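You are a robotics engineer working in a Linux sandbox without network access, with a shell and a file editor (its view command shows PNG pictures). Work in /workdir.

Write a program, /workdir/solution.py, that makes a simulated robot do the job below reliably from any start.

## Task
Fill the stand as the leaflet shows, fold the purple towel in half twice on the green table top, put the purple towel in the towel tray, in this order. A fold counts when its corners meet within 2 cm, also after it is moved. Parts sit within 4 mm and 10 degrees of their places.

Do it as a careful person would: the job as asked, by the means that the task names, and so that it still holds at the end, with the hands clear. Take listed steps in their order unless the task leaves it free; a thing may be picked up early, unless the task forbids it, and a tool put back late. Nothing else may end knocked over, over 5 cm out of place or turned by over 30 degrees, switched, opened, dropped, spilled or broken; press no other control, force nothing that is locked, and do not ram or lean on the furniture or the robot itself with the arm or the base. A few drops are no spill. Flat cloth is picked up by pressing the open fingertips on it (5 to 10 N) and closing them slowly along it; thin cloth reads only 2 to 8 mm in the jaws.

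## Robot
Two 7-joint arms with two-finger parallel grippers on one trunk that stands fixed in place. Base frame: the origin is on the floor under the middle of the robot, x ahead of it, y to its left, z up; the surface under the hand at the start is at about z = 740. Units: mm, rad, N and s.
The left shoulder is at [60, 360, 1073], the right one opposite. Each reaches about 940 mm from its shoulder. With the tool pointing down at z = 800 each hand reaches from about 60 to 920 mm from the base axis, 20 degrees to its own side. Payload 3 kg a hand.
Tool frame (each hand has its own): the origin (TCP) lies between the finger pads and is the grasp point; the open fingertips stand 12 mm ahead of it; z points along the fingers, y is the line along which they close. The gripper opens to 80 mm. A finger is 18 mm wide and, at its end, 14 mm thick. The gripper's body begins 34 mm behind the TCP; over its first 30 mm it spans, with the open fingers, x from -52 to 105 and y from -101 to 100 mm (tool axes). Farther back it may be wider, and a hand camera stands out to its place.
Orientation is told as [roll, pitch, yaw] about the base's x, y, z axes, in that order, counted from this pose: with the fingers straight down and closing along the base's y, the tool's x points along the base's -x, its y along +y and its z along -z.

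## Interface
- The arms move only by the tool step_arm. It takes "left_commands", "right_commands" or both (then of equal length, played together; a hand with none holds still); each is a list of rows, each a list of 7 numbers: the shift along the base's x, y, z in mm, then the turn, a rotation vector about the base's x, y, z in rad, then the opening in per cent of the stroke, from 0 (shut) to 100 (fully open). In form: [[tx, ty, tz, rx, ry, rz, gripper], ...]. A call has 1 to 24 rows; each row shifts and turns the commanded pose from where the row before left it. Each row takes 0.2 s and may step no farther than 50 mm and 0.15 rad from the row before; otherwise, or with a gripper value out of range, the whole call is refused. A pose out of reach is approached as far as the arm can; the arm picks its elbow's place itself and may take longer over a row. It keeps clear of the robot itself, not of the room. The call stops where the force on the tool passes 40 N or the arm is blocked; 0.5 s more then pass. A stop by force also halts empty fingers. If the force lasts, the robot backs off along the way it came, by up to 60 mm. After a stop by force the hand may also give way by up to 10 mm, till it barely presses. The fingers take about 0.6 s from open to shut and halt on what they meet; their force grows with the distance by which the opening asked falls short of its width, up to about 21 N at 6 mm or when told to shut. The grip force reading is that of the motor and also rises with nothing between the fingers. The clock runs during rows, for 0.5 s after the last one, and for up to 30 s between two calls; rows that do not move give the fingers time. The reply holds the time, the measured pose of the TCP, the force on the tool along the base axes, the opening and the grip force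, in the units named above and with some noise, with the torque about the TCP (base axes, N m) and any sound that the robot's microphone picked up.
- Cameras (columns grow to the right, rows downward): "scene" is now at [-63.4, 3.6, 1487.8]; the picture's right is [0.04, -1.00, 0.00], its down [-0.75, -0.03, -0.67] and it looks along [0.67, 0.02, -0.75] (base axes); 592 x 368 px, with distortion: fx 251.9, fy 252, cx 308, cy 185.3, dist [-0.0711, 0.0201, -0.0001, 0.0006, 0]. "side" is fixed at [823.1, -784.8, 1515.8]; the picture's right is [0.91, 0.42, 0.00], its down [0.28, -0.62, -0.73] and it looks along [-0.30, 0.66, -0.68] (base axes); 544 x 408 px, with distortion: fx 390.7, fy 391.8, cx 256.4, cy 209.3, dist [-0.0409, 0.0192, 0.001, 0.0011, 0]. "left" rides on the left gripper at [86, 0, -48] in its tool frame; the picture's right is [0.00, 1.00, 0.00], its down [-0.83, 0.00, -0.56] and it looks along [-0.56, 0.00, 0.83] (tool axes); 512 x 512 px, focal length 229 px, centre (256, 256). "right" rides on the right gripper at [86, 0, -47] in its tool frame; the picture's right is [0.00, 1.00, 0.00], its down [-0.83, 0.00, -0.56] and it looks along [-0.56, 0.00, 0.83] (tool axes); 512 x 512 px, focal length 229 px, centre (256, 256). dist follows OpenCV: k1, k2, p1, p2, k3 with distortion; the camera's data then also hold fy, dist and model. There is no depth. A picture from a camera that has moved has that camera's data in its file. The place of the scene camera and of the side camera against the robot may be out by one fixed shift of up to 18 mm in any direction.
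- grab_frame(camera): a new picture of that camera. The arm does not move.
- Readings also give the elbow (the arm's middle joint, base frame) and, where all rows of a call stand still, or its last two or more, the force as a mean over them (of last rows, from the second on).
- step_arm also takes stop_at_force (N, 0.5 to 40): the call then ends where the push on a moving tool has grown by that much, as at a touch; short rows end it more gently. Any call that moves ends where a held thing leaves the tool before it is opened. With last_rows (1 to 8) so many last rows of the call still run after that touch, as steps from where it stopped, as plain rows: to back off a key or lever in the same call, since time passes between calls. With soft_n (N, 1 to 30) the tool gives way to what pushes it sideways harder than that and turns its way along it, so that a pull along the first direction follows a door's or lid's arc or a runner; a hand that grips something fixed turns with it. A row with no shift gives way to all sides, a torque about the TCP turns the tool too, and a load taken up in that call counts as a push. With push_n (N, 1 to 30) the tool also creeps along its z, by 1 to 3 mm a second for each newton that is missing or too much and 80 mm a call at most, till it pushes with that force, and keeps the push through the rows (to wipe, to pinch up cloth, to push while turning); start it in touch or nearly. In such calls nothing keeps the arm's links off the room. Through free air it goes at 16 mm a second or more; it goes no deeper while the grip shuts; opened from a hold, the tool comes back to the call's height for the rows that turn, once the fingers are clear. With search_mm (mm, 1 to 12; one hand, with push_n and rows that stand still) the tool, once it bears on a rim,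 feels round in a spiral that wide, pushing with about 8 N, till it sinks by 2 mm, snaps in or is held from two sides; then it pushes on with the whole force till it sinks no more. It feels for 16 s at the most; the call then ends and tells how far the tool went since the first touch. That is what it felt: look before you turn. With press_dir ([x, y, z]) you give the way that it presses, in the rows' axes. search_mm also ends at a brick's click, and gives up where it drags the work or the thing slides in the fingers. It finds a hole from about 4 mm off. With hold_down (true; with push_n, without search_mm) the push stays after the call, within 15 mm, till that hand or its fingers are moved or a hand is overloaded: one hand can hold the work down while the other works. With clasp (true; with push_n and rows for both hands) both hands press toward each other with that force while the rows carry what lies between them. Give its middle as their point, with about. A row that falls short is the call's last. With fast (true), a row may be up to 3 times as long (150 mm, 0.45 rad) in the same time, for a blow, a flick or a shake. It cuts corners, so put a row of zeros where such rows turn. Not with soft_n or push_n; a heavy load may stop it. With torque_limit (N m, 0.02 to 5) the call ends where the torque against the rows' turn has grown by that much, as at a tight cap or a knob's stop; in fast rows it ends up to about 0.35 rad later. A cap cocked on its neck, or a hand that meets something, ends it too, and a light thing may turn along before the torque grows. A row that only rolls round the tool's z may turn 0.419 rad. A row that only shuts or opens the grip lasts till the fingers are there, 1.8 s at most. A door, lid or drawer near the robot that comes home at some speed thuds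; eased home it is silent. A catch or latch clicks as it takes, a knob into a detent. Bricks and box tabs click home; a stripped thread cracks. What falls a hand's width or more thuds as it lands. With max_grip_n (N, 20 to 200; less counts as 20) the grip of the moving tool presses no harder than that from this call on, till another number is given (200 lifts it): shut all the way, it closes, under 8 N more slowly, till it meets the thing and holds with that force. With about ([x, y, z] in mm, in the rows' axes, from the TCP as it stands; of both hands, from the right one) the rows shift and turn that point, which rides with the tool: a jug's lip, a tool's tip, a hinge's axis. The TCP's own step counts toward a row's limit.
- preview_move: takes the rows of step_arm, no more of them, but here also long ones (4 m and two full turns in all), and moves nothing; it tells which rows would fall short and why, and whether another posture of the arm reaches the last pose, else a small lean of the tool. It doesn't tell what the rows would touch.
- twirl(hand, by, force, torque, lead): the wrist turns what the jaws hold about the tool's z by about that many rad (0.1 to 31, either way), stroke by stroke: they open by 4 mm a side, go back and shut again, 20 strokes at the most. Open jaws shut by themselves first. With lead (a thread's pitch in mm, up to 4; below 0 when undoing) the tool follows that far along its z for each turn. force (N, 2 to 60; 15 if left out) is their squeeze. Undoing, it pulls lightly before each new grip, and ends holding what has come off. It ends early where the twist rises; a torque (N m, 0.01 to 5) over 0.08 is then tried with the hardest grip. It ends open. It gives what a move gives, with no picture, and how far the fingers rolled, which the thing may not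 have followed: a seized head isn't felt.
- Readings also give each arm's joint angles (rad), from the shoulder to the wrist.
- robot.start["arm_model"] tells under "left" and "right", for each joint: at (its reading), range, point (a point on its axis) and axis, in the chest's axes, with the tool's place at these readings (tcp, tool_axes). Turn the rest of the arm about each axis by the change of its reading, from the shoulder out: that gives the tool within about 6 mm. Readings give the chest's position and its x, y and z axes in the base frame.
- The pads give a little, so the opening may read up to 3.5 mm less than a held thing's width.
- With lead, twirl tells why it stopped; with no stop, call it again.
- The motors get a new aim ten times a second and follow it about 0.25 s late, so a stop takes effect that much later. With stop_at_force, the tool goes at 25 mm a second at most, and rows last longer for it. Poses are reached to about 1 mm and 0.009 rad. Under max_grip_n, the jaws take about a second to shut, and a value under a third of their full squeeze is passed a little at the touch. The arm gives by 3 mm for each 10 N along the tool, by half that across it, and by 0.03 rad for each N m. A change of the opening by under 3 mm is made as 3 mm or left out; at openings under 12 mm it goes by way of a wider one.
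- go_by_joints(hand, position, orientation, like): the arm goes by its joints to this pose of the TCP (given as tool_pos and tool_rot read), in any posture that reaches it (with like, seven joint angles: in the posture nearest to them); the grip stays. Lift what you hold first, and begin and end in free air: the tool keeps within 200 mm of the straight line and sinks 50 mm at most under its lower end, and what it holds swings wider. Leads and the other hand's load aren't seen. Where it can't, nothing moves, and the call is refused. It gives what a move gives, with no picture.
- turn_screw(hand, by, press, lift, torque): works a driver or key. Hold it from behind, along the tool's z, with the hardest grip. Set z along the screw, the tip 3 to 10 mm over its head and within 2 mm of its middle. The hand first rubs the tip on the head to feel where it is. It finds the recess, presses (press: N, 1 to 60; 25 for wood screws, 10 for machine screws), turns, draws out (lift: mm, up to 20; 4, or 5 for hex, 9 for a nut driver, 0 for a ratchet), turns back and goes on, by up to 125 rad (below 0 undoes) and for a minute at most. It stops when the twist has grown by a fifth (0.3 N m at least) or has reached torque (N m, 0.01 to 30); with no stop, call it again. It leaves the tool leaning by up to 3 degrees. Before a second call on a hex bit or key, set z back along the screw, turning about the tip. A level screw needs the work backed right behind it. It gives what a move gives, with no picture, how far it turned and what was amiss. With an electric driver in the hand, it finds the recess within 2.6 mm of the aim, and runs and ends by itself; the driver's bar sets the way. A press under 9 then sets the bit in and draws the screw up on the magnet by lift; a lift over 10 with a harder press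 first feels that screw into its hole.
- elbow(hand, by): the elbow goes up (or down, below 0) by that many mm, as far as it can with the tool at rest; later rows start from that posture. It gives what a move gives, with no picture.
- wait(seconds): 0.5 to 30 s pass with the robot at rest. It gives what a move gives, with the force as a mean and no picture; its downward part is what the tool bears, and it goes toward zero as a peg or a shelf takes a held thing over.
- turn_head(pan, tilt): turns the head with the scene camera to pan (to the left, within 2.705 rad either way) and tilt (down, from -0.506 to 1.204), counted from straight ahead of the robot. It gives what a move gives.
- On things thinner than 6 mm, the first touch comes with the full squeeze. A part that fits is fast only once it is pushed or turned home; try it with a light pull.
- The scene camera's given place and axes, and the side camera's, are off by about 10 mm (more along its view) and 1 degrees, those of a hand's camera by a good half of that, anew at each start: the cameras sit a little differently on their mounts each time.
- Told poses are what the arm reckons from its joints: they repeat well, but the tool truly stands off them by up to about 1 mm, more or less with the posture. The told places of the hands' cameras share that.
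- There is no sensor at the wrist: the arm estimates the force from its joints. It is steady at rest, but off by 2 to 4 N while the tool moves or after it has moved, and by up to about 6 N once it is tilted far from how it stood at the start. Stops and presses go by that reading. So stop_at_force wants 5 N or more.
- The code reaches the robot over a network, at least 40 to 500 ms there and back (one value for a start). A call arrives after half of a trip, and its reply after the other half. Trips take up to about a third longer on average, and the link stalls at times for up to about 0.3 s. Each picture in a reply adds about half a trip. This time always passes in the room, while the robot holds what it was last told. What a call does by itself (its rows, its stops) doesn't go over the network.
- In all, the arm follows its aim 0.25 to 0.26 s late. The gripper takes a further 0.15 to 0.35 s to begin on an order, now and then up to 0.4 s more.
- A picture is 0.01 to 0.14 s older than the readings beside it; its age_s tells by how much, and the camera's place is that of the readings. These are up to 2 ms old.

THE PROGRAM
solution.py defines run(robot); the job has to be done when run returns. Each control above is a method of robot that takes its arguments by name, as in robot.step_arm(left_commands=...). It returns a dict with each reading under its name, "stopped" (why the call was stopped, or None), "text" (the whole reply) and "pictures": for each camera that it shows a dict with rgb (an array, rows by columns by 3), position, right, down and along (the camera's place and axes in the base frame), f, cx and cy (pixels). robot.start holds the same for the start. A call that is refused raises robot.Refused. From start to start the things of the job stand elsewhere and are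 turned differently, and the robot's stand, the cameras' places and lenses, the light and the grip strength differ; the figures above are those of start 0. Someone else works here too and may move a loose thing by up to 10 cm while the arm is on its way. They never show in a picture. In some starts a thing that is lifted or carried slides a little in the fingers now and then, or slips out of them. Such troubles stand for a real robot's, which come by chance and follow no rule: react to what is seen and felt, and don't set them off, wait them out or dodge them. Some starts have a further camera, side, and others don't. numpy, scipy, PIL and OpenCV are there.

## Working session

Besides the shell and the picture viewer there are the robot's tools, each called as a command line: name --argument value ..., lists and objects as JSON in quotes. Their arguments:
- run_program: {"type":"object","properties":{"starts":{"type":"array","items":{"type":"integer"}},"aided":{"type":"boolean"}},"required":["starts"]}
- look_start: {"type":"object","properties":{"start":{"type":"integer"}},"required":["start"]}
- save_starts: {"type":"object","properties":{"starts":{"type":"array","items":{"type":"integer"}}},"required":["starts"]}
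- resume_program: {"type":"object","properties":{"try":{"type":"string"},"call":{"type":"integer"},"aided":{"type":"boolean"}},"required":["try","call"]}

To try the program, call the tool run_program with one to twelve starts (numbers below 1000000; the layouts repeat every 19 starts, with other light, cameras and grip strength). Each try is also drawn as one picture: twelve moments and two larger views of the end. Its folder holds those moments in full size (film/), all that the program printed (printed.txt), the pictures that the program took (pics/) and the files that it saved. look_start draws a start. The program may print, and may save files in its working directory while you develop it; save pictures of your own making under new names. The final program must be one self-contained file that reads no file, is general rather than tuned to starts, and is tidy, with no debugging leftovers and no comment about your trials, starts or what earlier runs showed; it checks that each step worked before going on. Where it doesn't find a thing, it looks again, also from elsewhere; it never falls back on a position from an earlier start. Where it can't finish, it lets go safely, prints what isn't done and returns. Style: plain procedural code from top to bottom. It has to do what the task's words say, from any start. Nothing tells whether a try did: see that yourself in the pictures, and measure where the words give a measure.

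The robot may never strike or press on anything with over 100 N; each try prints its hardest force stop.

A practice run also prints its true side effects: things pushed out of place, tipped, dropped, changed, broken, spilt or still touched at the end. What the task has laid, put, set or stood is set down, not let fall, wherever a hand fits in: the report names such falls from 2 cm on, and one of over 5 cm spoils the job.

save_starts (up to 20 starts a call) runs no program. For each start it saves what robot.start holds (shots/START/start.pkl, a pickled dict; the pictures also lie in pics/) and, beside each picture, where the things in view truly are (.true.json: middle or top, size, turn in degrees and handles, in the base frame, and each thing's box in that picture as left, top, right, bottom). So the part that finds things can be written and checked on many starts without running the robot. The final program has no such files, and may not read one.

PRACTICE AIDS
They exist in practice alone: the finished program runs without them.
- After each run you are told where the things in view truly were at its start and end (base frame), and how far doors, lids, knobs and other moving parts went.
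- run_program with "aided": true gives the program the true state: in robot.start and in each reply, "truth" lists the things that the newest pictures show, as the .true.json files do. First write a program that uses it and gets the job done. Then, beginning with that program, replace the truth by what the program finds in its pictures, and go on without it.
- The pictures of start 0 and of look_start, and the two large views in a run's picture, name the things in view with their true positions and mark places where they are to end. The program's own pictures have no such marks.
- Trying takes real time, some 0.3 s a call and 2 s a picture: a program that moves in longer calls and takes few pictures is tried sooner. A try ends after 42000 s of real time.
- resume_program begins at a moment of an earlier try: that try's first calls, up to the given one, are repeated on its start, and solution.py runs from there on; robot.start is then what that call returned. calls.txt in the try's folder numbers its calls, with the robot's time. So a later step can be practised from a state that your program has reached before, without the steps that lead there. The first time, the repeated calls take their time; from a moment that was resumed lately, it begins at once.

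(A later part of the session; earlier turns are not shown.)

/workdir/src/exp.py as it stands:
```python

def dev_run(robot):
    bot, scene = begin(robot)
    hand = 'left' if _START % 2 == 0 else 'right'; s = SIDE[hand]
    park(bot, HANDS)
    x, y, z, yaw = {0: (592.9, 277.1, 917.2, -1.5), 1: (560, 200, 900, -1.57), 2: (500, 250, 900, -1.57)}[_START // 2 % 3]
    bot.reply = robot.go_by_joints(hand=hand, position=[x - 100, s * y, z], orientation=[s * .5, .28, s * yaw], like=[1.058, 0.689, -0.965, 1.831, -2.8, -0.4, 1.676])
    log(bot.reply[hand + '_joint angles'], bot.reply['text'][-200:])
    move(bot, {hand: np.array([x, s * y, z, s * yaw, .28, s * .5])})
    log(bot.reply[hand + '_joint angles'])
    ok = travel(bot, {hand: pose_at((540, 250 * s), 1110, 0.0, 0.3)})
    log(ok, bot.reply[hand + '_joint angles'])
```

```bash
cd /workdir && cat src/p4_spread.py
```

```text
# ---------------------------------------------------------------- seeing the towel

TOWEL_LENGTH, TOWEL_WIDTH = 457.0, 274.0
DIAGONAL = float(np.hypot(TOWEL_LENGTH, TOWEL_WIDTH))
STRIP, PACKET = (136.0, 453.0), (138.0, 228.0)
CELL = 2.0
SPACING = 3.0


def even_outline(points):
    """A closed line as evenly spaced points, counterclockwise."""
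    points = gaussian_filter1d(points, 1.0, axis=0, mode="wrap")
    points = points if cv2.contourArea(points.astype(np.float32), True) > 0 else points[::-1]
    points = np.vstack([points, points[:1]])
    lengths = np.r_[0, np.cumsum(np.linalg.norm(np.diff(points, axis=0), axis=1))]
    marks = np.arange(0, lengths[-1], SPACING)
    return np.c_[np.interp(marks, lengths, points[:, 0]), np.interp(marks, lengths, points[:, 1])]


def fit_line(points):
    """The direction of the best line, from the first point to the last, and the scatter about it."""
    _, spread, directions = np.linalg.svd(points - points.mean(axis=0))
    return directions[0] * np.sign(directions[0] @ (points[-1] - points[0])), spread[1] / np.sqrt(len(points))


def outline_corners(outline, cloth):
    """Where the outline juts out: the tip, its angle and legs, the way inward and how unlike a flat corner it is."""
    back, ahead = np.roll(outline, 12, axis=0) - outline, np.roll(outline, -12, axis=0) - outline
    angles = (np.arctan2(back[:, 1], back[:, 0]) - np.arctan2(ahead[:, 1], ahead[:, 0])) % (2 * np.pi)
    corners = []
    for index in np.flatnonzero((angles == minimum_filter1d(angles, 21, mode="wrap")) & (angles < 2.4)):
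        legs, scatter = zip(*(fit_line(np.take(outline, index + way * np.arange(3, 24), axis=0, mode="wrap"))
                              for way in (1, -1)))
        near = cloth[np.linalg.norm(cloth - outline[index], axis=1) < 60]
        corners.append(SimpleNamespace(tip=outline[index], angle=angles[index], legs=legs,
                                       inward=unit(near.mean(axis=0) - outline[index]),
                                       flaw=abs(legs[0] @ legs[1]) / 0.3 + max(scatter) / 3))
    return corners


def towel_shape(scene, views, z=TABLE + 4):
    """What the views show of the towel from above, at this height; None where they show none."""
    (x0, y0), (x1, y1) = scene.table
    xs, ys = np.arange(x0 - 40, x1, CELL), np.arange(y0, y1, CELL)
    cells = lattice(xs, ys).reshape(len(xs), len(ys), 2)
    tint = np.fmin.reduce([sample(view, view.tone[..., :2].min(axis=2), at_height(cells, z)) for view in views])
    patch = binary_fill_holes(largest_patch(tint > 0.24))
    if patch.sum() * CELL ** 2 < 5000:
        return None
    fine = cv2.resize(patch.astype(np.uint8) * 255, None, fx=4, fy=4, interpolation=cv2.INTER_LINEAR) > 127
    border = max(cv2.findContours(fine.astype(np.uint8), cv2.RETR_EXTERNAL, cv2.CHAIN_APPROX_NONE)[0], key=len)
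    outline = even_outline(cells[0, 0] + CELL * (border[::4, 0, ::-1] - 1.5) / 4)
    cloth = cells[patch]
    place, half = best_rectangle(outline)
    return SimpleNamespace(views=views, outline=outline, cloth=cloth, middle=cloth.mean(axis=0), place=place,
                           size=2 * half, area=len(cloth) * CELL ** 2, corners=outline_corners(outline, cloth),
                           whole=np.isfinite(tint[binary_dilation(patch)]).all())


def best_rectangle(outline):
    """The rectangle that fits the outline: its place, with y along its length, and its half sizes."""
    middle, sizes, degrees = cv2.minAreaRect(outline.astype(np.float32))
    yaw = near_angle(np.radians(degrees) + (np.pi / 2 if sizes[0] > sizes[1] else 0), 0.0, np.pi)
    fit = least_squares(lambda v: np.max(np.abs(turned(outline - v[:2], -v[2])) - v[3:], axis=1),
                        [*middle, yaw, min(sizes) / 2, max(sizes) / 2], loss="soft_l1", x_scale=[1, 1, 0.01, 1, 1])
    return fit.x[:3], fit.x[3:]


def rectangle_corners(towel):
    """The outline's four corners: near and far at its right end, near and far at its left end."""
    corners = []
    for along, across in lattice([-1, 1], [-1, 1]):
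        index = np.argmax(towel.outline @ turned((across, along), towel.place[2]))
        legs = [np.take(towel.outline, index + way * np.arange(3, 12), axis=0, mode="wrap") for way in (1, -1)]
        local = [turned(leg - towel.place[:2], -towel.place[2]) for leg in legs]
        side, end = local if along * across < 0 else local[::-1]
        corners.append(placed((side[:, 0].mean(), end[:, 1].mean()), towel.place))
    return np.reshape(corners, (2, 2, 2))


def raggedness(towel):
    """How far the outline and its rectangle lie from each other at the worst."""
    local, half = turned(towel.outline - towel.place[:2], -towel.place[2]), towel.size / 2
    at_corners = np.linalg.norm(local - lattice([-1, 1], [-1, 1])[:, None] * half, axis=2).min(axis=1)
    return max(np.abs(np.max(np.abs(local) - half, axis=1)).max(), at_corners.max())


def lies_flat(towel):
    return np.abs(towel.size - (TOWEL_WIDTH, TOWEL_LENGTH)).max() < 10 and raggedness(towel) < 12


def edge_share(towel, start, end):
    """The share of the line between two points along which an edge of the cloth shows."""
    across = np.arange(-20, 21, 2.0)[:, None] * heading(bearing(end - start) + np.pi / 2)
    probes = at_height(np.linspace(start, end, 36)[3:-3, None] + across, TABLE + 8)
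    values = np.array([sample(view, view.tone[..., 2], probes) for view in towel.views])
    return np.mean(np.any(np.abs(values[..., 2:] - values[..., :-2]) > 0.07, axis=(0, 2)))


def within_reach(hand, pose):
    """The pose, shifted toward the shoulder or away from it as far as the arm needs."""
    for _ in range(40):
        outward = pose[:2] - shoulder(hand)[:2]
        if reach_margin(hand, pose) < 10:
            pose = shifted(pose, 10 * unit(outward) * np.sign(400 - np.linalg.norm(outward)))
    return pose


def see_towel(bot, scene, z=TABLE + 4):
    """Look at the towel from above with both hands."""
    views = []
    for shift in (0, 0, -120, 120):
        middle = scene.towel[:, :2].mean(axis=0) if len(scene.towel) else np.array([520.0, -50.0])
        spots = {hand: middle + (60 + shift, 170 * SIDE[hand]) for hand in HANDS}
        travel(bot, {hand: within_reach(hand, pose_at(spots[hand], 1110, 0.0, 0.3)) for hand in HANDS}, opening=STROKE)
        views += [look(bot, hand) for hand in HANDS]
        towel = towel_shape(scene, views, z)
        scene.towel = at_height(towel.cloth[::40], TABLE + 10) if towel else np.zeros((0, 3))
        if towel and towel.whole:
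            follow_furnishings(scene, views)
            return towel
    raise Unfinished("the towel was not found")


# ---------------------------------------------------------------- handling cloth

TOUCH = TABLE + 15
PINCH_GAP = 42.0
FOLD_GAP = 48.0
CLOSING_STEP = 3.6
HEM = PINCH_GAP / 2 + 10
INSET = 22.0
LEAN, STEEP_LEAN = 0.28, 0.44
STILL = np.zeros(2)


def holding(bot):
    """The hands that have something between their shut fingers."""
    return [hand for hand in HANDS if not bot.opening[hand] and finger_gap(bot, hand) > 1.2]


def pinch(bot, poses, gap=PINCH_GAP, inward=STILL):
    """Press the open fingertips on the cloth and close them along it; the one that lies inward stays in place."""
    if not travel(bot, {hand: raised(pose, 25) for hand, pose in poses.items()}, opening=gap):
        return
    move(bot, poses, step=5, stop_at_force=7, max_grip_n=200)
    set_fingers(bot, poses, [gap] * 5, push_n=8)
    while gap > 0 and not set_fingers(bot, poses, [*np.arange(gap - CLOSING_STEP, 5, -CLOSING_STEP), 0],
                                      inward * CLOSING_STEP / 2, push_n=8):
        gap = min(gap - 2 * CLOSING_STEP, max(finger_gap(bot, hand) for hand in poses))
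    set_fingers(bot, poses, [0])


def take_hold(bot, scene, poses, inward):
    """Pinch with each hand; tells whether all hold cloth.

    A hand that gets several layers pinches again more narrowly; one that gets none goes farther inward.
    """
    points = obstacles(scene)
    for deeper, gap, turn in ((0, PINCH_GAP, 0.0), (4, 30.0, 0.0), (10, 50.0, 0.0), (22, 58.0, 0.5)):
        tries = {hand: shifted(pose, deeper * inward[hand]) + [0, 0, 0, turn * SIDE[hand], 0, 0]
                 for hand, pose in poses.items() if hand not in holding(bot)}
        if tries and hands_fit(tries, points, 5, gap):
            pinch(bot, tries, gap)
            move(bot, {hand: raised(tool_pose(bot, hand), 15) for hand in tries})
            overfull = [hand for hand in tries if not deeper and finger_gap(bot, hand) > 7.2]
            if overfull:
                release(bot, overfull)
    return set(poses) <= set(holding(bot))


def release(bot, hands, forward=STILL, gap=PINCH_GAP, draw_back=25.0):
    """Open the fingers, with the rear one staying in place, and lift them off the cloth."""
    if not set_fingers(bot, hands, np.linspace(4, gap + 8, 5)[1:], forward * (gap / 2 - 4) / 4):
        set_fingers(bot, hands, [gap + 8])
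    poses = {hand: tool_pose(bot, hand) for hand in hands}
    backs = {hand: pose - np.r_[draw_back * tool_axes(pose)[:, 2], 0, 0, 0] for hand, pose in poses.items()}
    move(bot, {hand: [back, at_level(back, max(back[2], TRAVEL))] for hand, back in backs.items()}, step=30)


def give_up_hold(bot):
    """Lower what the hands still hold until it bears on something, and open them."""
    poses = {hand: tool_pose(bot, hand) for hand in holding(bot)}
    if poses:
        lows = {hand: pose_at(pose, min(pose[2], TABLE + 140), pose[3]) for hand, pose in poses.items()}
        move(bot, lows, step=30)
        move(bot, {hand: at_level(pose, TABLE + 30) for hand, pose in lows.items()}, step=5, stop_at_force=7)
    shut = [hand for hand in HANDS if not bot.opening[hand]]
    if shut:
        release(bot, shut, gap=min(max(PINCH_GAP, *(finger_gap(bot, hand) for hand in shut)), STROKE - 8))


def drape_way(end, forward, hang, drag=55.0):
    """The poses that lay cloth, which hangs this far down from the hand, by drawing it forward to the end."""
    run = hang + drag - (end[2] - TABLE)
    stations = ((run + drag, hang + 24), (run, hang), (run - 60, hang - 25), (run - 110, hang - 60))
    return np.array([at_level(shifted(end, -back * forward), TABLE + height) for back, height in stations] + [end])


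def roll_toward(pose, way):
    """The sign of the roll that points the fingers this way."""
    return np.sign(heading(pose[3] + np.pi / 2) @ way)


def edge_poses(mat, across, span, z, lean=LEAN):
    """Both hands on a line along the mat, closing across it, with their cameras outward."""
    return {hand: pose_at(placed((across, SIDE[hand] * span / 2), mat), z, mat[2] - SIDE[hand] * np.pi / 2, lean)
            for hand in HANDS}


def hands_fit(poses, points, room, gap=PINCH_GAP):
    return all(can_take(hand, pose) and clearance(pose, gap, points) > room for hand, pose in poses.items())


def ways_fit(ways, points, room, gap=PINCH_GAP):
    return all(hands_fit({hand: pose}, points, room, gap) for hand in ways for pose in ways[hand])


def choose_mat(scene, width, near_length, far_length, workable):
    """A roomy, workable place for a towel of this size, with y along its near and its far side."""
    points = obstacles(scene)
    plan_view = points[np.unique(np.round(points[:, :2] / 12), axis=0, return_index=True)[1], :2]
    corners = np.array([(-width, near_length), (-width, -near_length), (width, far_length), (width, -far_length)]) / 2
    front, back = max(scene.table[0, 0], 235), scene.table[1, 0]

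    def rate(spots, yaw):
        local = turned(plan_view, -yaw) - turned(spots, -yaw)[:, None]
        length = (near_length + far_length) / 2 + (far_length - near_length) * local[..., 0] / width
        room = np.maximum(np.abs(local[..., 0]) - width / 2, np.abs(local[..., 1]) - length / 2).min(axis=1)
        tips = spots[:, None] + turned(corners, yaw)
        off_shoulders = np.linalg.norm(np.abs(tips) - shoulder("left")[:2], axis=2) - 250
        room = np.minimum(room, np.min([tips[..., 0] - front, back - tips[..., 0], off_shoulders], axis=(0, 2)))
        worth = (np.minimum(room, 35) + 2 * np.minimum(room, 10) - 20 * abs(yaw)
                 - 0.07 * np.linalg.norm(spots - (front + 190, 0), axis=1))
        return [(value, np.r_[spot, yaw]) for value, spot in zip(worth, spots)]

    def best(options):
        mats = (mat for _, mat in sorted(options, key=lambda option: -option[0])[:2500])
        return next((mat for mat in mats if workable(mat, points)), None)

    spots = lattice(np.arange(front + width / 2, 760, 15), np.arange(-210, 211, 15))
    rough = best([option for yaw in np.radians(np.arange(-30, 31, 10)) for option in rate(spots, yaw)])
    if rough is None:
        raise Unfinished("there is no room for the towel")
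    return best([option for turn in (-0.09, 0, 0.09) for option in rate(spots_round(rough, 24, 3), rough[2] + turn)])


# ---------------------------------------------------------------- spreading the towel

EDGE_SPAN, DIAGONAL_SPAN = TOWEL_LENGTH - 2 * INSET, DIAGONAL - 70
LAST_HEIGHT, LAST_ROLL = 45.0, 0.5


def span_of(bot):
    return np.linalg.norm(tool_pose(bot, "left")[:3] - tool_pose(bot, "right")[:3])


def spreading_ways(mat, lead, span):
    """Ways that lay the hanging towel forward (lead 1) or backward (-1) on the mat.

    At their end the fingers point ahead, so that the hem beyond them isn't tucked under.
    """
    forward, ways = lead * heading(mat[2]), {}
    for hand, end in edge_poses(mat, lead * (TOWEL_WIDTH / 2 - HEM - 12), span, TABLE + LAST_HEIGHT).items():
        way = drape_way(end, forward, TOWEL_WIDTH - HEM + 20)
        way = np.insert(way, 4, 0.4 * way[3] + 0.6 * way[4], axis=0)
        way[4:, 5] = LAST_ROLL * roll_toward(end, forward)
        ways[hand] = [within_reach(hand, pose) for pose in way[:-1]] + [way[-1]]
    return ways


def lay_between_hands(bot, mat, lead, longest):
    """Draw the towel taut between both hands, hanging free, and lay it down."""
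    def starts(span):
        return {hand: way[0] for hand, way in spreading_ways(mat, lead, span).items()}

    poses = {hand: tool_pose(bot, hand) for hand in HANDS}
    move(bot, {hand: [at_level((3 * poses[hand] + start) / 4, max(poses[hand][2], TABLE + 170)), start]
               for hand, start in starts(min(span_of(bot), longest) - 8).items()}, step=30)
    taut = len(holding(bot)) < 2 or not move(bot, starts(longest), step=2.5, stop_at_force=6)
    ways = spreading_ways(mat, lead, span_of(bot) - 8 * taut)
    for stage in (slice(None), slice(-2, None)):
        if move(bot, {hand: way[stage] for hand, way in ways.items()}, step=22):
            release(bot, HANDS, lead * heading(mat[2]))
            return


def corner_pose(scene, hand, spot, yaw, turns=(0, 0.3, -0.3, 0.6, -0.6)):
    """A pose to pinch at the spot with about this yaw that keeps clear of other things; None if there is none."""
    points = obstacles(scene)
    tries = [pose_at(spot, TOUCH, wrist_yaw(hand, spot, yaw + turn), lean)
             for turn in turns for lean in (LEAN, 0.0, STEEP_LEAN)]
    return next((pose for pose in tries if hands_fit({hand: pose}, points, 10)), None)


def tip_pose(scene, hand, corner):
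    """A pose to pinch across a corner, if it can be with the camera toward the tip."""
    return corner_pose(scene, hand, corner.tip + 40 * corner.inward, bearing(corner.inward),
                       (0, 0.4, -0.4, 0.8, -0.8, np.pi, np.pi + 0.5, np.pi - 0.5))


def plan_edges(scene, towel):
    """Pairs of corners that look like the ends of a long edge, the best first, with the poses to pinch them."""
    plans = []
    for right, left in permutations(towel.corners, 2):
        chord = left.tip - right.tip
        distance, along = np.linalg.norm(chord), unit(chord)
        flat = [corner for corner, way in ((right, along), (left, -along))
                if corner.flaw < 1.4 and max(leg @ way for leg in corner.legs) > 0.97]
        if not (flat and along[1] > 0.55 and -75 < distance - TOWEL_LENGTH < 25):
            continue
        forward = turned(along, -np.pi / 2)
        lead = -np.sign(flat[0].inward @ forward)
        corners, poses = {"left": left, "right": right}, {}
        for hand, corner in corners.items():
            square = -SIDE[hand] * INSET * along - lead * HEM * forward
            spot = corner.tip + (square if corner.flaw < 1.4 else 40 * corner.inward)
            poses[hand] = corner_pose(scene, hand, spot, bearing(-SIDE[hand] * along))
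        if all(pose is not None for pose in poses.values()):
            worth = 3 * edge_share(towel, right.tip, left.tip) + len(flat) - abs(distance - TOWEL_LENGTH) / 60
            plans.append(SimpleNamespace(worth=worth, poses=poses, lead=lead,
                                         inward={hand: corner.inward for hand, corner in corners.items()}))
    return sorted(plans, key=lambda plan: -plan.worth)


def lay_by_edge(bot, scene, plan):
    """Take the towel by the ends of a long edge and lay it open."""
    def workable(mat, points):
        lines = (edge_poses(mat, across, EDGE_SPAN, TOUCH) for across in np.array([-1, 0, 1]) * (TOWEL_WIDTH / 2 - HEM))
        return (all(hands_fit(line, points, 6) for line in lines)
                and ways_fit(spreading_ways(mat, plan.lead, EDGE_SPAN), points, 5))

    mat = choose_mat(scene, TOWEL_WIDTH, TOWEL_LENGTH, TOWEL_LENGTH, workable)
    if take_hold(bot, scene, plan.poses, plan.inward):
        scene.towel = at_height(mat[None, :2], TABLE)
        lay_between_hands(bot, mat, plan.lead, EDGE_SPAN)


def take_corner(bot, scene, corners):
    """Pinch the first of the corners that a hand can get at; returns that hand, or None."""
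    for corner in corners:
        for hand in HANDS if corner.tip[1] > 60 else HANDS[::-1]:
            pose = tip_pose(scene, hand, corner)
            if pose is not None:
                park(bot, [OTHER[hand]])
                return hand if take_hold(bot, scene, {hand: pose}, {hand: corner.inward}) else None
    raise Unfinished("no corner of the towel is in reach")


def trail(bot, hand, mat, hang, last_height):
    """Hang the towel from the hand and lower it along the mat, so that its lowest tip trails; returns the way forward."""
    forward, now = SIDE[hand] * heading(mat[2] + np.pi / 2), tool_pose(bot, hand)
    way = drape_way(pose_at(mat[:2] + 130 * forward, TABLE + last_height, mat[2] - SIDE[hand] * np.pi / 2), forward, hang)
    way += within_reach(hand, way[0]) - way[0]
    move(bot, {hand: [raised(now, 80), at_level((now + way[0]) / 2, TABLE + 400), way[0]]}, step=30)
    move(bot, {hand: way[1:]}, step=22)
    return forward


def hindmost(corners, forward):
    return sorted(corners, key=lambda corner: corner.tip @ forward + 25 * corner.angle)


def take_trailing_tip(bot, scene, hand, forward):
    """Pinch the tip that trails behind the other hand, if it lies far enough behind."""
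    held = tool_pose(bot, OTHER[hand])
    over_tip = pose_at(held[:2] - 280 * forward, TABLE + 220, wrist_yaw(hand, held, held[3] + np.pi))
    if not travel(bot, {hand: within_reach(hand, over_tip)}, opening=STROKE):
        return False
    lying = towel_shape(scene, [look(bot, hand)], TABLE + 8)
    for corner in hindmost(lying.corners if lying else [], forward):
        pose = tip_pose(scene, hand, corner)
        if (held[:2] - corner.tip) @ forward > 145 and pose is not None:
            return take_hold(bot, scene, {hand: pose}, {hand: corner.inward})
    return False


def lay_by_diagonal(bot, scene, towel):
    """Take the towel by two opposite corners and lay it down.

    Wherever it hangs from, its lowest tip is a true corner; if it hangs short, that tip is taken instead.
    """
    mat = choose_mat(scene, TOWEL_WIDTH, DIAGONAL, DIAGONAL - 140,
                     lambda mat, points: ways_fit(spreading_ways(mat, -1, DIAGONAL_SPAN), points, 10))
    corners = sorted(towel.corners, key=lambda corner: 15 * corner.angle - np.linalg.norm(corner.tip - towel.middle)
                     - corner.tip @ scene.loose_corner)
    for _ in range(3):
        hand = take_corner(bot, scene, corners)
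        if not hand:
            return
        scene.towel = at_height(mat[None, :2], TABLE)
        forward = trail(bot, hand, mat, DIAGONAL - 25, 290)
        if hand not in holding(bot):
            return
        if take_trailing_tip(bot, scene, OTHER[hand], forward):
            lay_between_hands(bot, mat, -1, DIAGONAL_SPAN)
            return
        park(bot, [OTHER[hand]])
        trail(bot, hand, mat, 330, 45)
        give_up_hold(bot)
        corners = hindmost(see_towel(bot, scene).corners, forward)


def hem_poses(scene, towel):
    """Both hands on the middles of the flat towel's short hems; None if they don't fit there."""
    right, left = rectangle_corners(towel).mean(axis=1)
    line, span = np.r_[(right + left) / 2, bearing(left - right) - np.pi / 2], np.linalg.norm(left - right) - 2 * INSET
    tries = [edge_poses(line, 0, span, TOUCH, lean) for lean in (LEAN, STEEP_LEAN)]
    return next((poses for poses in tries if hands_fit(poses, obstacles(scene), 6, FOLD_GAP)), None)


def spread_towel(bot, scene):
    """Lift and lay the towel by its corners until it lies flat, with room to fold it.

    Held by two opposite corners it comes to lie folded along the diagonal, which shows the ends of a long edge.
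    Held by those it comes to lie open.
    """
    best_share, idle = 0.0, 0
    for _ in range(30):
        towel = see_towel(bot, scene)
        if lies_flat(towel) and hem_poses(scene, towel):
            return towel
        share = towel.area / (TOWEL_LENGTH * TOWEL_WIDTH)
        best_share, idle = (share, 0) if share > best_share + 0.04 else (best_share, idle + 1)
        plans = plan_edges(scene, towel) if idle < (2 if share < 0.8 else 6) else []
        if plans:
            likely = [plan for plan in plans if plan.worth > plans[0].worth - 1.2][:2]
            lay_by_edge(bot, scene, likely[idle % len(likely)])
        else:
            lay_by_diagonal(bot, scene, towel)
            best_share = 0.0
        give_up_hold(bot)
        scene.loose_corner = np.zeros(2)
    raise Unfinished("the towel could not be spread")
```

```bash
cd /workdir && cat src/p5_fold.py src/p9_run.py src/dev.py src/state.py; cat src_ctx11a/exp.py
```

```text
# ---------------------------------------------------------------- folding the towel

SKEW = 0.35
HEM_GAP = 50.0
PACKET_GAP = 70.0


def folds_shown(towel):
    """How often the towel lies folded in half with its layers even; 0 for any other shape."""
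    for folds, size in ((1, STRIP), (2, PACKET)):
        if np.all(np.abs(towel.size - size) < (9, 14)) and raggedness(towel) < 19:
            return folds
    return 0


def loose_sides(scene, towel):
    """The ways from the folded towel's middle to its open long side and to the end where its hems meet."""
    axes = heading(towel.place[2] + np.array([0, np.pi / 2])).T
    return axes * np.sign(axes @ scene.loose_corner)[:, None]


def layered_way(end, forward, hang, drag, roll, last_roll):
    """A way that lays hanging layers down; the hand's roll toward the rear sets how they are staggered."""
    way = drape_way(end, forward, hang, drag)
    way[:, 5] = roll_toward(end, -forward) * np.array([roll] * 4 + [last_roll])
    way[0, 2] += 8
    return way


def way_forward(ways):
    way = next(iter(ways.values()))
    return unit(way[-1, :2] - way[0, :2])


def lay_fits(ways, points, gap):
    """Whether the hands keep clear of the points along their ways and as they open at the end."""
    opened = {hand: shifted(way[-1], (gap / 2 - 4) * way_forward(ways)) for hand, way in ways.items()}
    return hands_fit(opened, points, 3, gap + 8) and ways_fit(ways, points, 5, 20)


def choose_lay(bot, scene, options, gap):
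    """The first pair of picks and ways that the hands can follow clear of other things, or None."""
    points = obstacles(scene)
    for picks, ways in options:
        if lay_fits(ways, points, gap):
            park(bot, set(HANDS) - set(ways))
            if can_follow(bot, {hand: [picks[hand], at_level(picks[hand], way[0, 2]), *way] for hand, way in ways.items()}):
                return picks, ways
    return None


def lay_layers(bot, scene, ways, gap, draw_back):
    """Lift what the hands hold until it hangs free, lay it down along the ways and let go; tells whether they did."""
    lifts = {hand: [at_level(tool_pose(bot, hand), way[0, 2] + 10), way[0]] for hand, way in ways.items()}
    if not (set(ways) <= set(holding(bot)) and move(bot, lifts, step=25)):
        return False
    scene.towel = np.array([at_height((way[2, :2] + way[-1, :2]) / 2, TABLE) for way in ways.values()])
    upright = {hand: np.r_[way[-1, :5], 0] for hand, way in ways.items()}
    laid = move(bot, {hand: way[1:] for hand, way in ways.items()}, step=20) or move(bot, upright, step=20)
    if laid:
        release(bot, ways, way_forward(ways), gap, draw_back)
    return laid


def strip_ways(mat, lead, span, roll):
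    """Ways that lay the towel, hanging from its middle line, on the mat with that line forward (lead 1) or backward."""
    return {hand: layered_way(end, lead * heading(mat[2]), 128, 55, roll, roll)
            for hand, end in edge_poses(mat, 53 * lead, span, TABLE + 40).items()}


def flip_way(own_end, other_end, open_side):
    """The pose to pinch one end of the strip, and then the way over to its other end."""
    along, half = unit(other_end - own_end), np.linalg.norm(other_end - own_end) / 2
    middle, yaw = (own_end + other_end) / 2 + 12 * open_side, near_angle(bearing(along) - np.pi / 2, 0.0, np.pi)
    way = [pose_at(middle - (half + 5 - HEM_GAP / 2) * along, TABLE + 18, yaw)]
    ahead = roll_toward(way[0], along)
    way[0][5] = 0.12 * ahead
    for angle in np.radians([12, 30, 60, 90, 120, 145, 162, 174]):
        radius = (half + 5 - HEM_GAP) * (1 - 0.1 * np.sin(angle) ** 2 - 0.05 * abs(np.sin(2 * angle)))
        height = 10 + radius * np.sin(angle)
        roll = np.clip(np.pi / 2 - angle, *np.array([-1, 1]) * min(0.5, height / 75))
        spot = middle - radius * np.cos(angle) * along + (3 * along + 4 * open_side) * angle / np.pi
        tips = pose_at(spot, TABLE + height, yaw, 0.0, roll * ahead)
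        way.append(tips - np.r_[12 * tool_axes(tips)[:, 2], 0, 0, 0])
    return np.array(way)


def flip_fits(hand, way, points, room):
    opened = shifted(way[-1], 26 * way_forward({hand: way}))
    return hands_fit({hand: opened}, points, room, 68) and ways_fit({hand: way[:-1]}, points, room, HEM_GAP)


def packet_poses(hems, open_side, hem_side, points):
    """Poses of the right hand across the folded towel's hems, with the outer finger on the table beyond them."""
    spot, yaw = hems + 15 * open_side - (PACKET_GAP / 2 - 5) * hem_side, bearing(hem_side) - np.pi / 2
    poses = [pose_at(spot, TABLE + 24, wrist_yaw("right", spot, yaw + turn), 0.0, roll)
             for turn, roll in ((0.0, -0.2), (np.pi, 0.2))]
    return [pose for pose in sorted(poses, key=lambda pose: abs(pose[3])) if hands_fit({"right": pose}, points, 4, PACKET_GAP)]


def flipping_hand(mat, points):
    """The hand that can fold a strip that lies about on the mat, so that it can be taken up then; or None."""
    for hand in HANDS[::-1]:
        along = -SIDE[hand] * heading(mat[2] + np.pi / 2)
        if all(flip_fits(hand, flip_way(mat[:2] - half * along, mat[:2] + half * along, side), points, 6)
               and packet_poses(mat[:2] + (half + 4) * along, side, along, points)
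               for half in (STRIP[1] / 2 + 14, STRIP[1] / 2) for side in np.outer([-1.5, 1.5], heading(mat[2]))):
            return hand
    return None


def fold_lengthwise(bot, scene, towel):
    """Lift the towel by the middles of its short hems, so that its halves hang side by side, and lay it down.

    The hands pinch a little toward the half that will lie on top, and askew. That shifts this half toward the end
    that will stay on the table. Both make up for its shorter way round the inside of the bends.
    """
    hems = hem_poses(scene, towel)
    span = np.linalg.norm(hems["left"][:2] - hems["right"][:2]) + 2
    mat = choose_mat(scene, *STRIP, STRIP[1], lambda mat, points: (
        lay_fits(strip_ways(mat, -1, span, 0.45), points, PINCH_GAP) and flipping_hand(mat, points)))
    scene.flipper = flipping_hand(mat, obstacles(scene))
    offset = np.r_[3.5 * heading(towel.place[2]), 0, SIDE[scene.flipper] * SKEW, 0, 0]
    options = (({hand: pose - lead * offset for hand, pose in hems.items()}, strip_ways(mat, lead, span, roll))
               for roll in (0.45, 0.2) for lead in (-1, 1))
    plan = choose_lay(bot, scene, options, PINCH_GAP)
    if plan:
        pinch(bot, plan[0], FOLD_GAP)
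        lay_layers(bot, scene, plan[1], PINCH_GAP, 25)
        scene.loose_corner = -way_forward(plan[1])
    return bool(plan)


def fold_crosswise(bot, scene, strip):
    """Pinch up one end of the strip and lay it over onto the other."""
    hand, open_side = scene.flipper, loose_sides(scene, strip)[0]
    own_end, other_end = rectangle_corners(strip).mean(axis=1)[::-SIDE[hand]]
    way, along = flip_way(own_end, other_end, open_side), unit(other_end - own_end)
    if not flip_fits(hand, way, obstacles(scene), 1):
        return False
    park(bot, [OTHER[hand]])
    pinch(bot, {hand: way[0]}, HEM_GAP, along)
    if holding(bot) and move(bot, {hand: way[1:-1]}, step=22) and move(bot, {hand: way[-1]}, step=12):
        release(bot, [hand], along, 60, draw_back=0)
    scene.loose_corner, scene.towel = open_side + along, at_height([other_end - 110 * along], TABLE)
    return True


# ---------------------------------------------------------------- putting the towel in the tray

def tray_options(scene, picks, open_side, hem_side):
    """Picks, and ways that lay the towel along the tray, hems forward; cramped ways come last."""
    along = heading(near_angle(scene.tray.place[2] + np.pi / 2, 0.0, np.pi))
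    for most_shift, last_roll, pick, forward in product((1, 45), (0.3, 0.15, -0.1), picks, (along, -along)):
        turn = bearing(forward) - bearing(hem_side)
        spot = scene.tray.place[:2] + 68 * forward + 15 * turned(open_side, turn)
        end = pose_at(spot, TRAY_FLOOR + 48, wrist_yaw("right", spot, pick[3] + turn))
        way = layered_way(end, forward, 191, 35, -0.3, last_roll)
        shift = within_reach("right", way[0]) - way[0]
        if np.linalg.norm(shift) < most_shift:
            way[:2] += shift
            yield {"right": pick}, {"right": way}


def carry_to_tray(bot, scene, packet):
    """Take all four layers at the hems, look whether the tray is still in its place and lay them in it."""
    sides = open_side, hem_side = loose_sides(scene, packet)
    picks = packet_poses(packet.place[:2] + packet.size[1] / 2 * hem_side, *sides, obstacles(scene))
    plan = choose_lay(bot, scene, tray_options(scene, picks, *sides), 60)
    if not plan:
        return False
    pinch(bot, plan[0], PACKET_GAP, -hem_side)
    if finger_gap(bot, "right") < 9.5:
        release(bot, ["right"], hem_side, PACKET_GAP - 8, draw_back=0)
        return True
    now, start = tool_pose(bot, "right"), plan[1]["right"][0]
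    hanging = pose_at(now[:2] - 95 * hem_side, start[2] + 20, now[3])
    over_tray = pose_at(start[:2], hanging[2], start[3])
    if move(bot, {"right": [raised(now, 47), hanging, over_tray]}, step=24):
        planned_for = scene.tray.place
        follow_furnishings(scene, [look(bot, "right")])
        if scene.tray.place is not planned_for:
            plan = choose_lay(bot, scene, tray_options(scene, [over_tray], *turned(sides, start[3] - now[3])), 60)
        if plan and lay_layers(bot, scene, plan[1], 60, 0):
            scene.loose_corner = turned(scene.loose_corner, plan[1]["right"][0, 3] - now[3])
    return True


def lies_in_tray(scene, towel):
    return inside(towel.outline, scene.tray.place, 110, 150).all()


def fold_and_stow(bot, scene):
    """Take the next step with the towel and look at it, until it lies folded twice in the tray."""
    folds = 0
    for _ in range(24):
        towel = towel if folds else spread_towel(bot, scene)
        tried = (fold_lengthwise, fold_crosswise, carry_to_tray)[folds](bot, scene, towel)
        give_up_hold(bot)
        towel = see_towel(bot, scene, TABLE + (7, 12, 16)[folds])
        folds = min(folds_shown(towel), folds + 1) if tried else 0
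        if folds == 2 and lies_in_tray(scene, towel):
            return
    raise Unfinished("the towel does not lie folded in the tray")
# ---------------------------------------------------------------- the job

def begin(robot):
    bot = SimpleNamespace(robot=robot, reply=robot.start, opening={hand: STROKE for hand in HANDS},
                          table_tone={}, mount_error={hand: np.zeros(6) for hand in HANDS})
    scene = SimpleNamespace(table=None, stand=STAND, tray=TRAY, leaflet=LEAFLET, parts=leaflet_parts(),
                            used_spots=np.zeros((0, 2)), towel=np.zeros((0, 3)), loose_corner=np.zeros(2), flipper=None)
    for part in scene.parts:
        part.place, part.stance, part.seated, part.lift = None, part.stances[0], False, 0.0
    return bot, scene


def run(robot):
    bot, scene = begin(robot)
    steps = [(look_round, "finding the things"), (fill_stand, "filling the stand"),
             (fold_and_stow, "folding the towel and putting it in the tray"), (fill_stand, "a last look at the stand")]
    try:
        while steps:
            steps[0][0](bot, scene)
            steps.pop(0)
    except (Unfinished, robot.Refused) as trouble:
        print(f"Stopped: {trouble}. Not done: {'; '.join(name for _, name in steps)}.")
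        give_up_hold(bot)
    park(bot, HANDS)


# ======== dev tail
import os as _os, time as _time, pickle as _pickle, traceback as _tb, functools as _ft
np.set_printoptions(precision=2, suppress=True, linewidth=200)
_D = dict(t0=_time.time(), t=0.0, pics=[], truth={}, depth=0, n=0)
_TRY, _START = (int(v) for v in _os.path.basename(_os.getcwd()).split('_start')) if '_start' in _os.getcwd() else (0, 0)
def log(*a):
    with open("log.txt", "a") as f: print(f"[{_D['n']}] {_D['t']:.0f}/{_time.time()-_D['t0']:.0f}", "  " * _D['depth'], *a, file=f)
def _truth(r):
    for x in r.get('truth') or []:
        if 'centre' in x or x['name'] not in _D['truth']: _D['truth'][x['name']] = x
class _Proxy:
    def __init__(s, r): s._r = r; s.start = r.start; s.Refused = r.Refused; _truth(r.start); _D['t'] = r.start['t']
    def __getattr__(s, name):
        def call(**k):
            _D['n'] += 1
            if _D['t'] > globals().get('_CAP', 1e9): raise RuntimeError('time cap')
            try: r = getattr(s._r, name)(**k)
            except s._r.Refused as e:
                log('REFUSED', name, str(e)[:200]); raise
            _truth(r); _D['t'] = r.get('t', _D['t'])
            if name == 'grab_frame':
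                _D['pics'].append(dict(hand=k['camera'], pic=r['pictures'][k['camera']], truth=r.get('truth'), n=_D['n'], gap=_D.get('gap', {}).get(k['camera'], 80),
                                       reply={a:b for a,b in _D['bot'].reply.items() if a not in ('pictures','truth','arm_model')}, mount=_D['bot'].mount_error.get(k['camera']) if 'bot' in _D else None))
                log('pic', len(_D['pics']) - 1, k['camera'])
            elif name == 'preview_move':
                if 'short' in r['text']: log('preview', r['text'][:220])
            else:
                _D['gap'] = {h: r[h + '_finger_gap'] for h in HANDS}
                hs = [h for h in HANDS if h + '_commands' in k or k.get('hand') == h]
                extra = {a: b for a, b in k.items() if 'commands' not in a and name == 'step_arm'}
                log('.', name if name != 'step_arm' else len(k[hs[0] + '_commands']), extra or '', *[f"{h[0]} {r[h+'_tool_pos']} {np.array(r[h+'_tool_rot'])[::-1]} F{r[h+'_contact_force']} g{r[h+'_finger_gap']}" for h in hs], ('STOP ' + r['stopped'][:150]) if r.get('stopped') else '',
                    *['NOTE ' + l[:260] for l in r['text'].split('\n') if l and not r.get('stopped') and not l.startswith(('t:', 'left_', 'right_', 'chest', 'head', 'left joints', 'right joints'))])
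            return r
        return call
def _short(v):
    if isinstance(v, SimpleNamespace):
        if hasattr(v, 'name'): return v.name
        if hasattr(v, 'robot') or hasattr(v, 'parts') or hasattr(v, 'rgb') or hasattr(v, 'points') or hasattr(v, 'cloth'): return ''
        return '{' + ' '.join(f'{a}={_short(b)}' for a, b in vars(v).items()) + '}'
    if isinstance(v, np.ndarray): return str(v) if v.size <= 12 else f'<{v.shape}>'
    if isinstance(v, (list, tuple)): return '(' + ' '.join(_short(x) for x in v[:6]) + ')'
    if isinstance(v, dict): return '{' + ' '.join(f'{a}:{_short(b)}' for a, b in v.items()) + '}'
    if isinstance(v, float): return f'{v:.2f}'
    return str(v)
def _trace(*names):
    for name in names:
        if name not in globals(): continue
        def wrap(f, name=name):
            def g(*a, **k):
                log('>', name, *[_short(x) for x in a]); _D['depth'] += 1
                try: r = f(*a, **k)
                finally: _D['depth'] -= 1
                log('<', name, _short(r)); return r
            return g
        globals()[name] = wrap(globals()[name])
def _result(*names):
    for name in names:
        if name not in globals(): continue
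        def wrap(f, name=name):
            def g(*a, **k):
                t = _time.process_time(); r = f(*a, **k); log('=', name, _short(r), f'{_time.process_time()-t:.1f}s'); return r
            return g
        globals()[name] = wrap(globals()[name])
_NAMES = {'stand': 'guest stand', 'tray': 'towel tray', 'beaker': 'guest beaker', 'shampoo': 'small shampoo bottle', 'bath foam': 'small bath foam bottle', 'lotion': 'small lotion bottle', 'soap': 'guest soap'}
def _check(name, things):
    f = globals()[name]
    def g(*a, **k):
        r = f(*a, **k)
        for th in things(*a):
            t = _D['truth'].get(_NAMES.get(th.name))
            if t and th.place is not None: log('   err', th.name, th.place[:2] - t['centre'][:2], round(float(np.degrees(near_angle(th.place[2] - np.radians(t['yaw']), 0, np.pi))), 1), 'z', t['foot_top_z'], 'tilt', t['tilt'])
        return r
    globals()[name] = g
_check('look_round', lambda b, s: [s.stand, s.tray, *s.parts]); _check('inspect_part', lambda b, s, p, *a: [p]); _check('measure_stand', lambda b, s, p: [s.stand])
def _towel():
    t = _D['truth'].get('purple towel')
    if t: log('   TOWEL', [[int(v) for v in c] for c in t['own_corners']], 'open', t['lies_open'], 'top', t['top_z'])
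_shape = towel_shape
def towel_shape(*a, **k):
    r = _shape(*a, **k); _towel()
    if r:
        log('   seen', round(r.area), [(c.tip.round().astype(int).tolist(), round(float(c.angle), 1), round(float(c.flaw), 1)) for c in r.corners])
        log('   rect', r.place, r.size, round(float(raggedness(r)), 1))
    return r
_trace('spread_towel', 'pinch', 'take_hold', 'lay_between_hands', 'take_corner', 'take_trailing_tip', 'lay_by_edge', 'lay_by_diagonal', 'trail', 'release', 'fold_lengthwise', 'fold_crosswise', 'carry_to_tray', 'lay_layers', 'give_up_hold')
_result('folds_shown', 'lies_in_tray', 'sits_in_stand', 'choose_mat', 'plan_edges', 'edge_share', 'note_place')
_trace('look_round', 'seat_part', 'pick_part', 'insert_part', 'set_down', 'inspect_part', 'find_mouth', 'found_on_stand')
_result('find', 'fit_edges', 'calibrate', 'choose_move', 'find_table')
_begin = begin
def begin(robot):
    bot, scene = _begin(robot); _D['bot'], _D['scene'] = bot, scene; return bot, scene
_run = run
def run(robot):
    try: (globals().get('dev_run') or _run)(_Proxy(robot))
    except Exception as e: log(_tb.format_exc()); print(repr(e) if 'time cap' in str(e) else _tb.format_exc()[-600:])
    finally:
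        log('mount', _D['bot'].mount_error if 'bot' in _D else '')
        _pickle.dump(_D['pics'], open('pics.pkl', 'wb'))

_STATE = {
    50: dict(mount={'left': [-4.44, -0.64, 2.94, 3.73, 0.82, -5.92], 'right': [4.15, 2.61, -8.47, 3.32, 3.02, -0.21]}, stand=[561.0, 299.0, -1.3788101090755203], tray=[561.0, -456.0, -1.53588974175501], leaflet=[836.0584806061668, 100.3503516834401, -0.03490658503988664], top=[715.0, -150.0]),
    45: dict(mount={'left': [-0.81, -0.2, 7.53, 5.92, 2.69, -2.3], 'right': [-2.34, 2.57, 3.79, 2.05, -8.8, 19.6]}, stand=[486.0, 325.0, -3.0892327760299634], tray=[498.0, -409.0, -1.2042771838760873], leaflet=[730.0, 183.0, 0.0], top=[615.0, -100.0]),
    39: dict(mount={'left': [1.22, -0.47, -7.66, -1.05, -2.53, -2.02], 'right': [3.88, -1.68, -9.45, -0.7, -7.01, -4.3]}, stand=[527.0, 441.0, -1.9896753472735358], tray=[429.0, -271.0, -1.9722220547535925], leaflet=[709.3653089831924, 346.6330486962248, 0.08726646259971638], top=[565.0, 0.0]),
}
def restore(robot):
    bot, scene = begin(robot); S = _STATE[_START]
    bot.mount_error = {h: np.array(v) for h, v in S['mount'].items()}
    bot.opening = {h: (0.0 if finger_gap(bot, h) < 25 else finger_gap(bot, h)) for h in HANDS}
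    scene.stand.place, scene.tray.place, scene.leaflet.place = (np.array(S[k], float) for k in ('stand', 'tray', 'leaflet'))
    c = np.array(S['top']); scene.table = np.array([c - [360, 690], c + [360, 690]])
    for p in scene.parts: p.place, p.seated, p.lift = seat_of(scene, p), True, 6.
    return bot, scene

_CAP = 1120
def corner_shots(bot, scene, towel):
    open_side, hem_side = loose_sides(scene, towel); intray = lies_in_tray(scene, towel)
    corner = at_height(towel.place[:2] + (towel.size[0] / 2 - 4) * open_side + (towel.size[1] / 2 - 4) * hem_side, TABLE + 12 + 4 * intray)
    points = np.vstack([obstacles(scene), at_height(towel.cloth[::20], TABLE + 32)])
    park(bot, ['left']); diag = unit(open_side + hem_side)
    for tag, out, pitch, dist, down in (('top', diag, 0.1, 170, 0.0), ('hem', hem_side, -0.35, 150, 0.03), ('diag', diag, -0.35, 150, 0.03), ('side', open_side, -0.35, 150, 0.03)):
        tries = [viewpoint(corner, wrist_yaw('right', corner, bearing(-out) + turn), p, dist, -np.tan(turn) * 0.85, down + (p - pitch)) for p in (pitch, pitch + 0.25) for turn in (0, 0.5, -0.5)]
        pose = next((p for p in tries if can_take('right', p) and clearance(p, STROKE, points) > 10), None)
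        if pose is not None and travel(bot, {'right': pose}, opening=STROKE):
            look(bot, 'right'); _D['pics'][-1].update(tag=tag, corner=corner, sides=np.array([open_side, hem_side]), intray=intray, rect=(towel.place, towel.size))
        else: log('   no shot', tag)
    t = _D['truth'].get('towel tray'); log('   TRAY', t and (t.get('centre'), t.get('yaw')))
_see = see_towel
def see_towel(bot, scene, z=TABLE + 4):
    towel = _see(bot, scene, z)
    if z >= TABLE + 12 and np.all(np.abs(towel.size - PACKET) < 25): corner_shots(bot, scene, towel)
    return towel
_fas = fold_and_stow
def fold_and_stow(bot, scene):
    _fas(bot, scene); log('DONE ONCE')
    if _D['t'] < 680: _fas(bot, scene); log('DONE TWICE')
```

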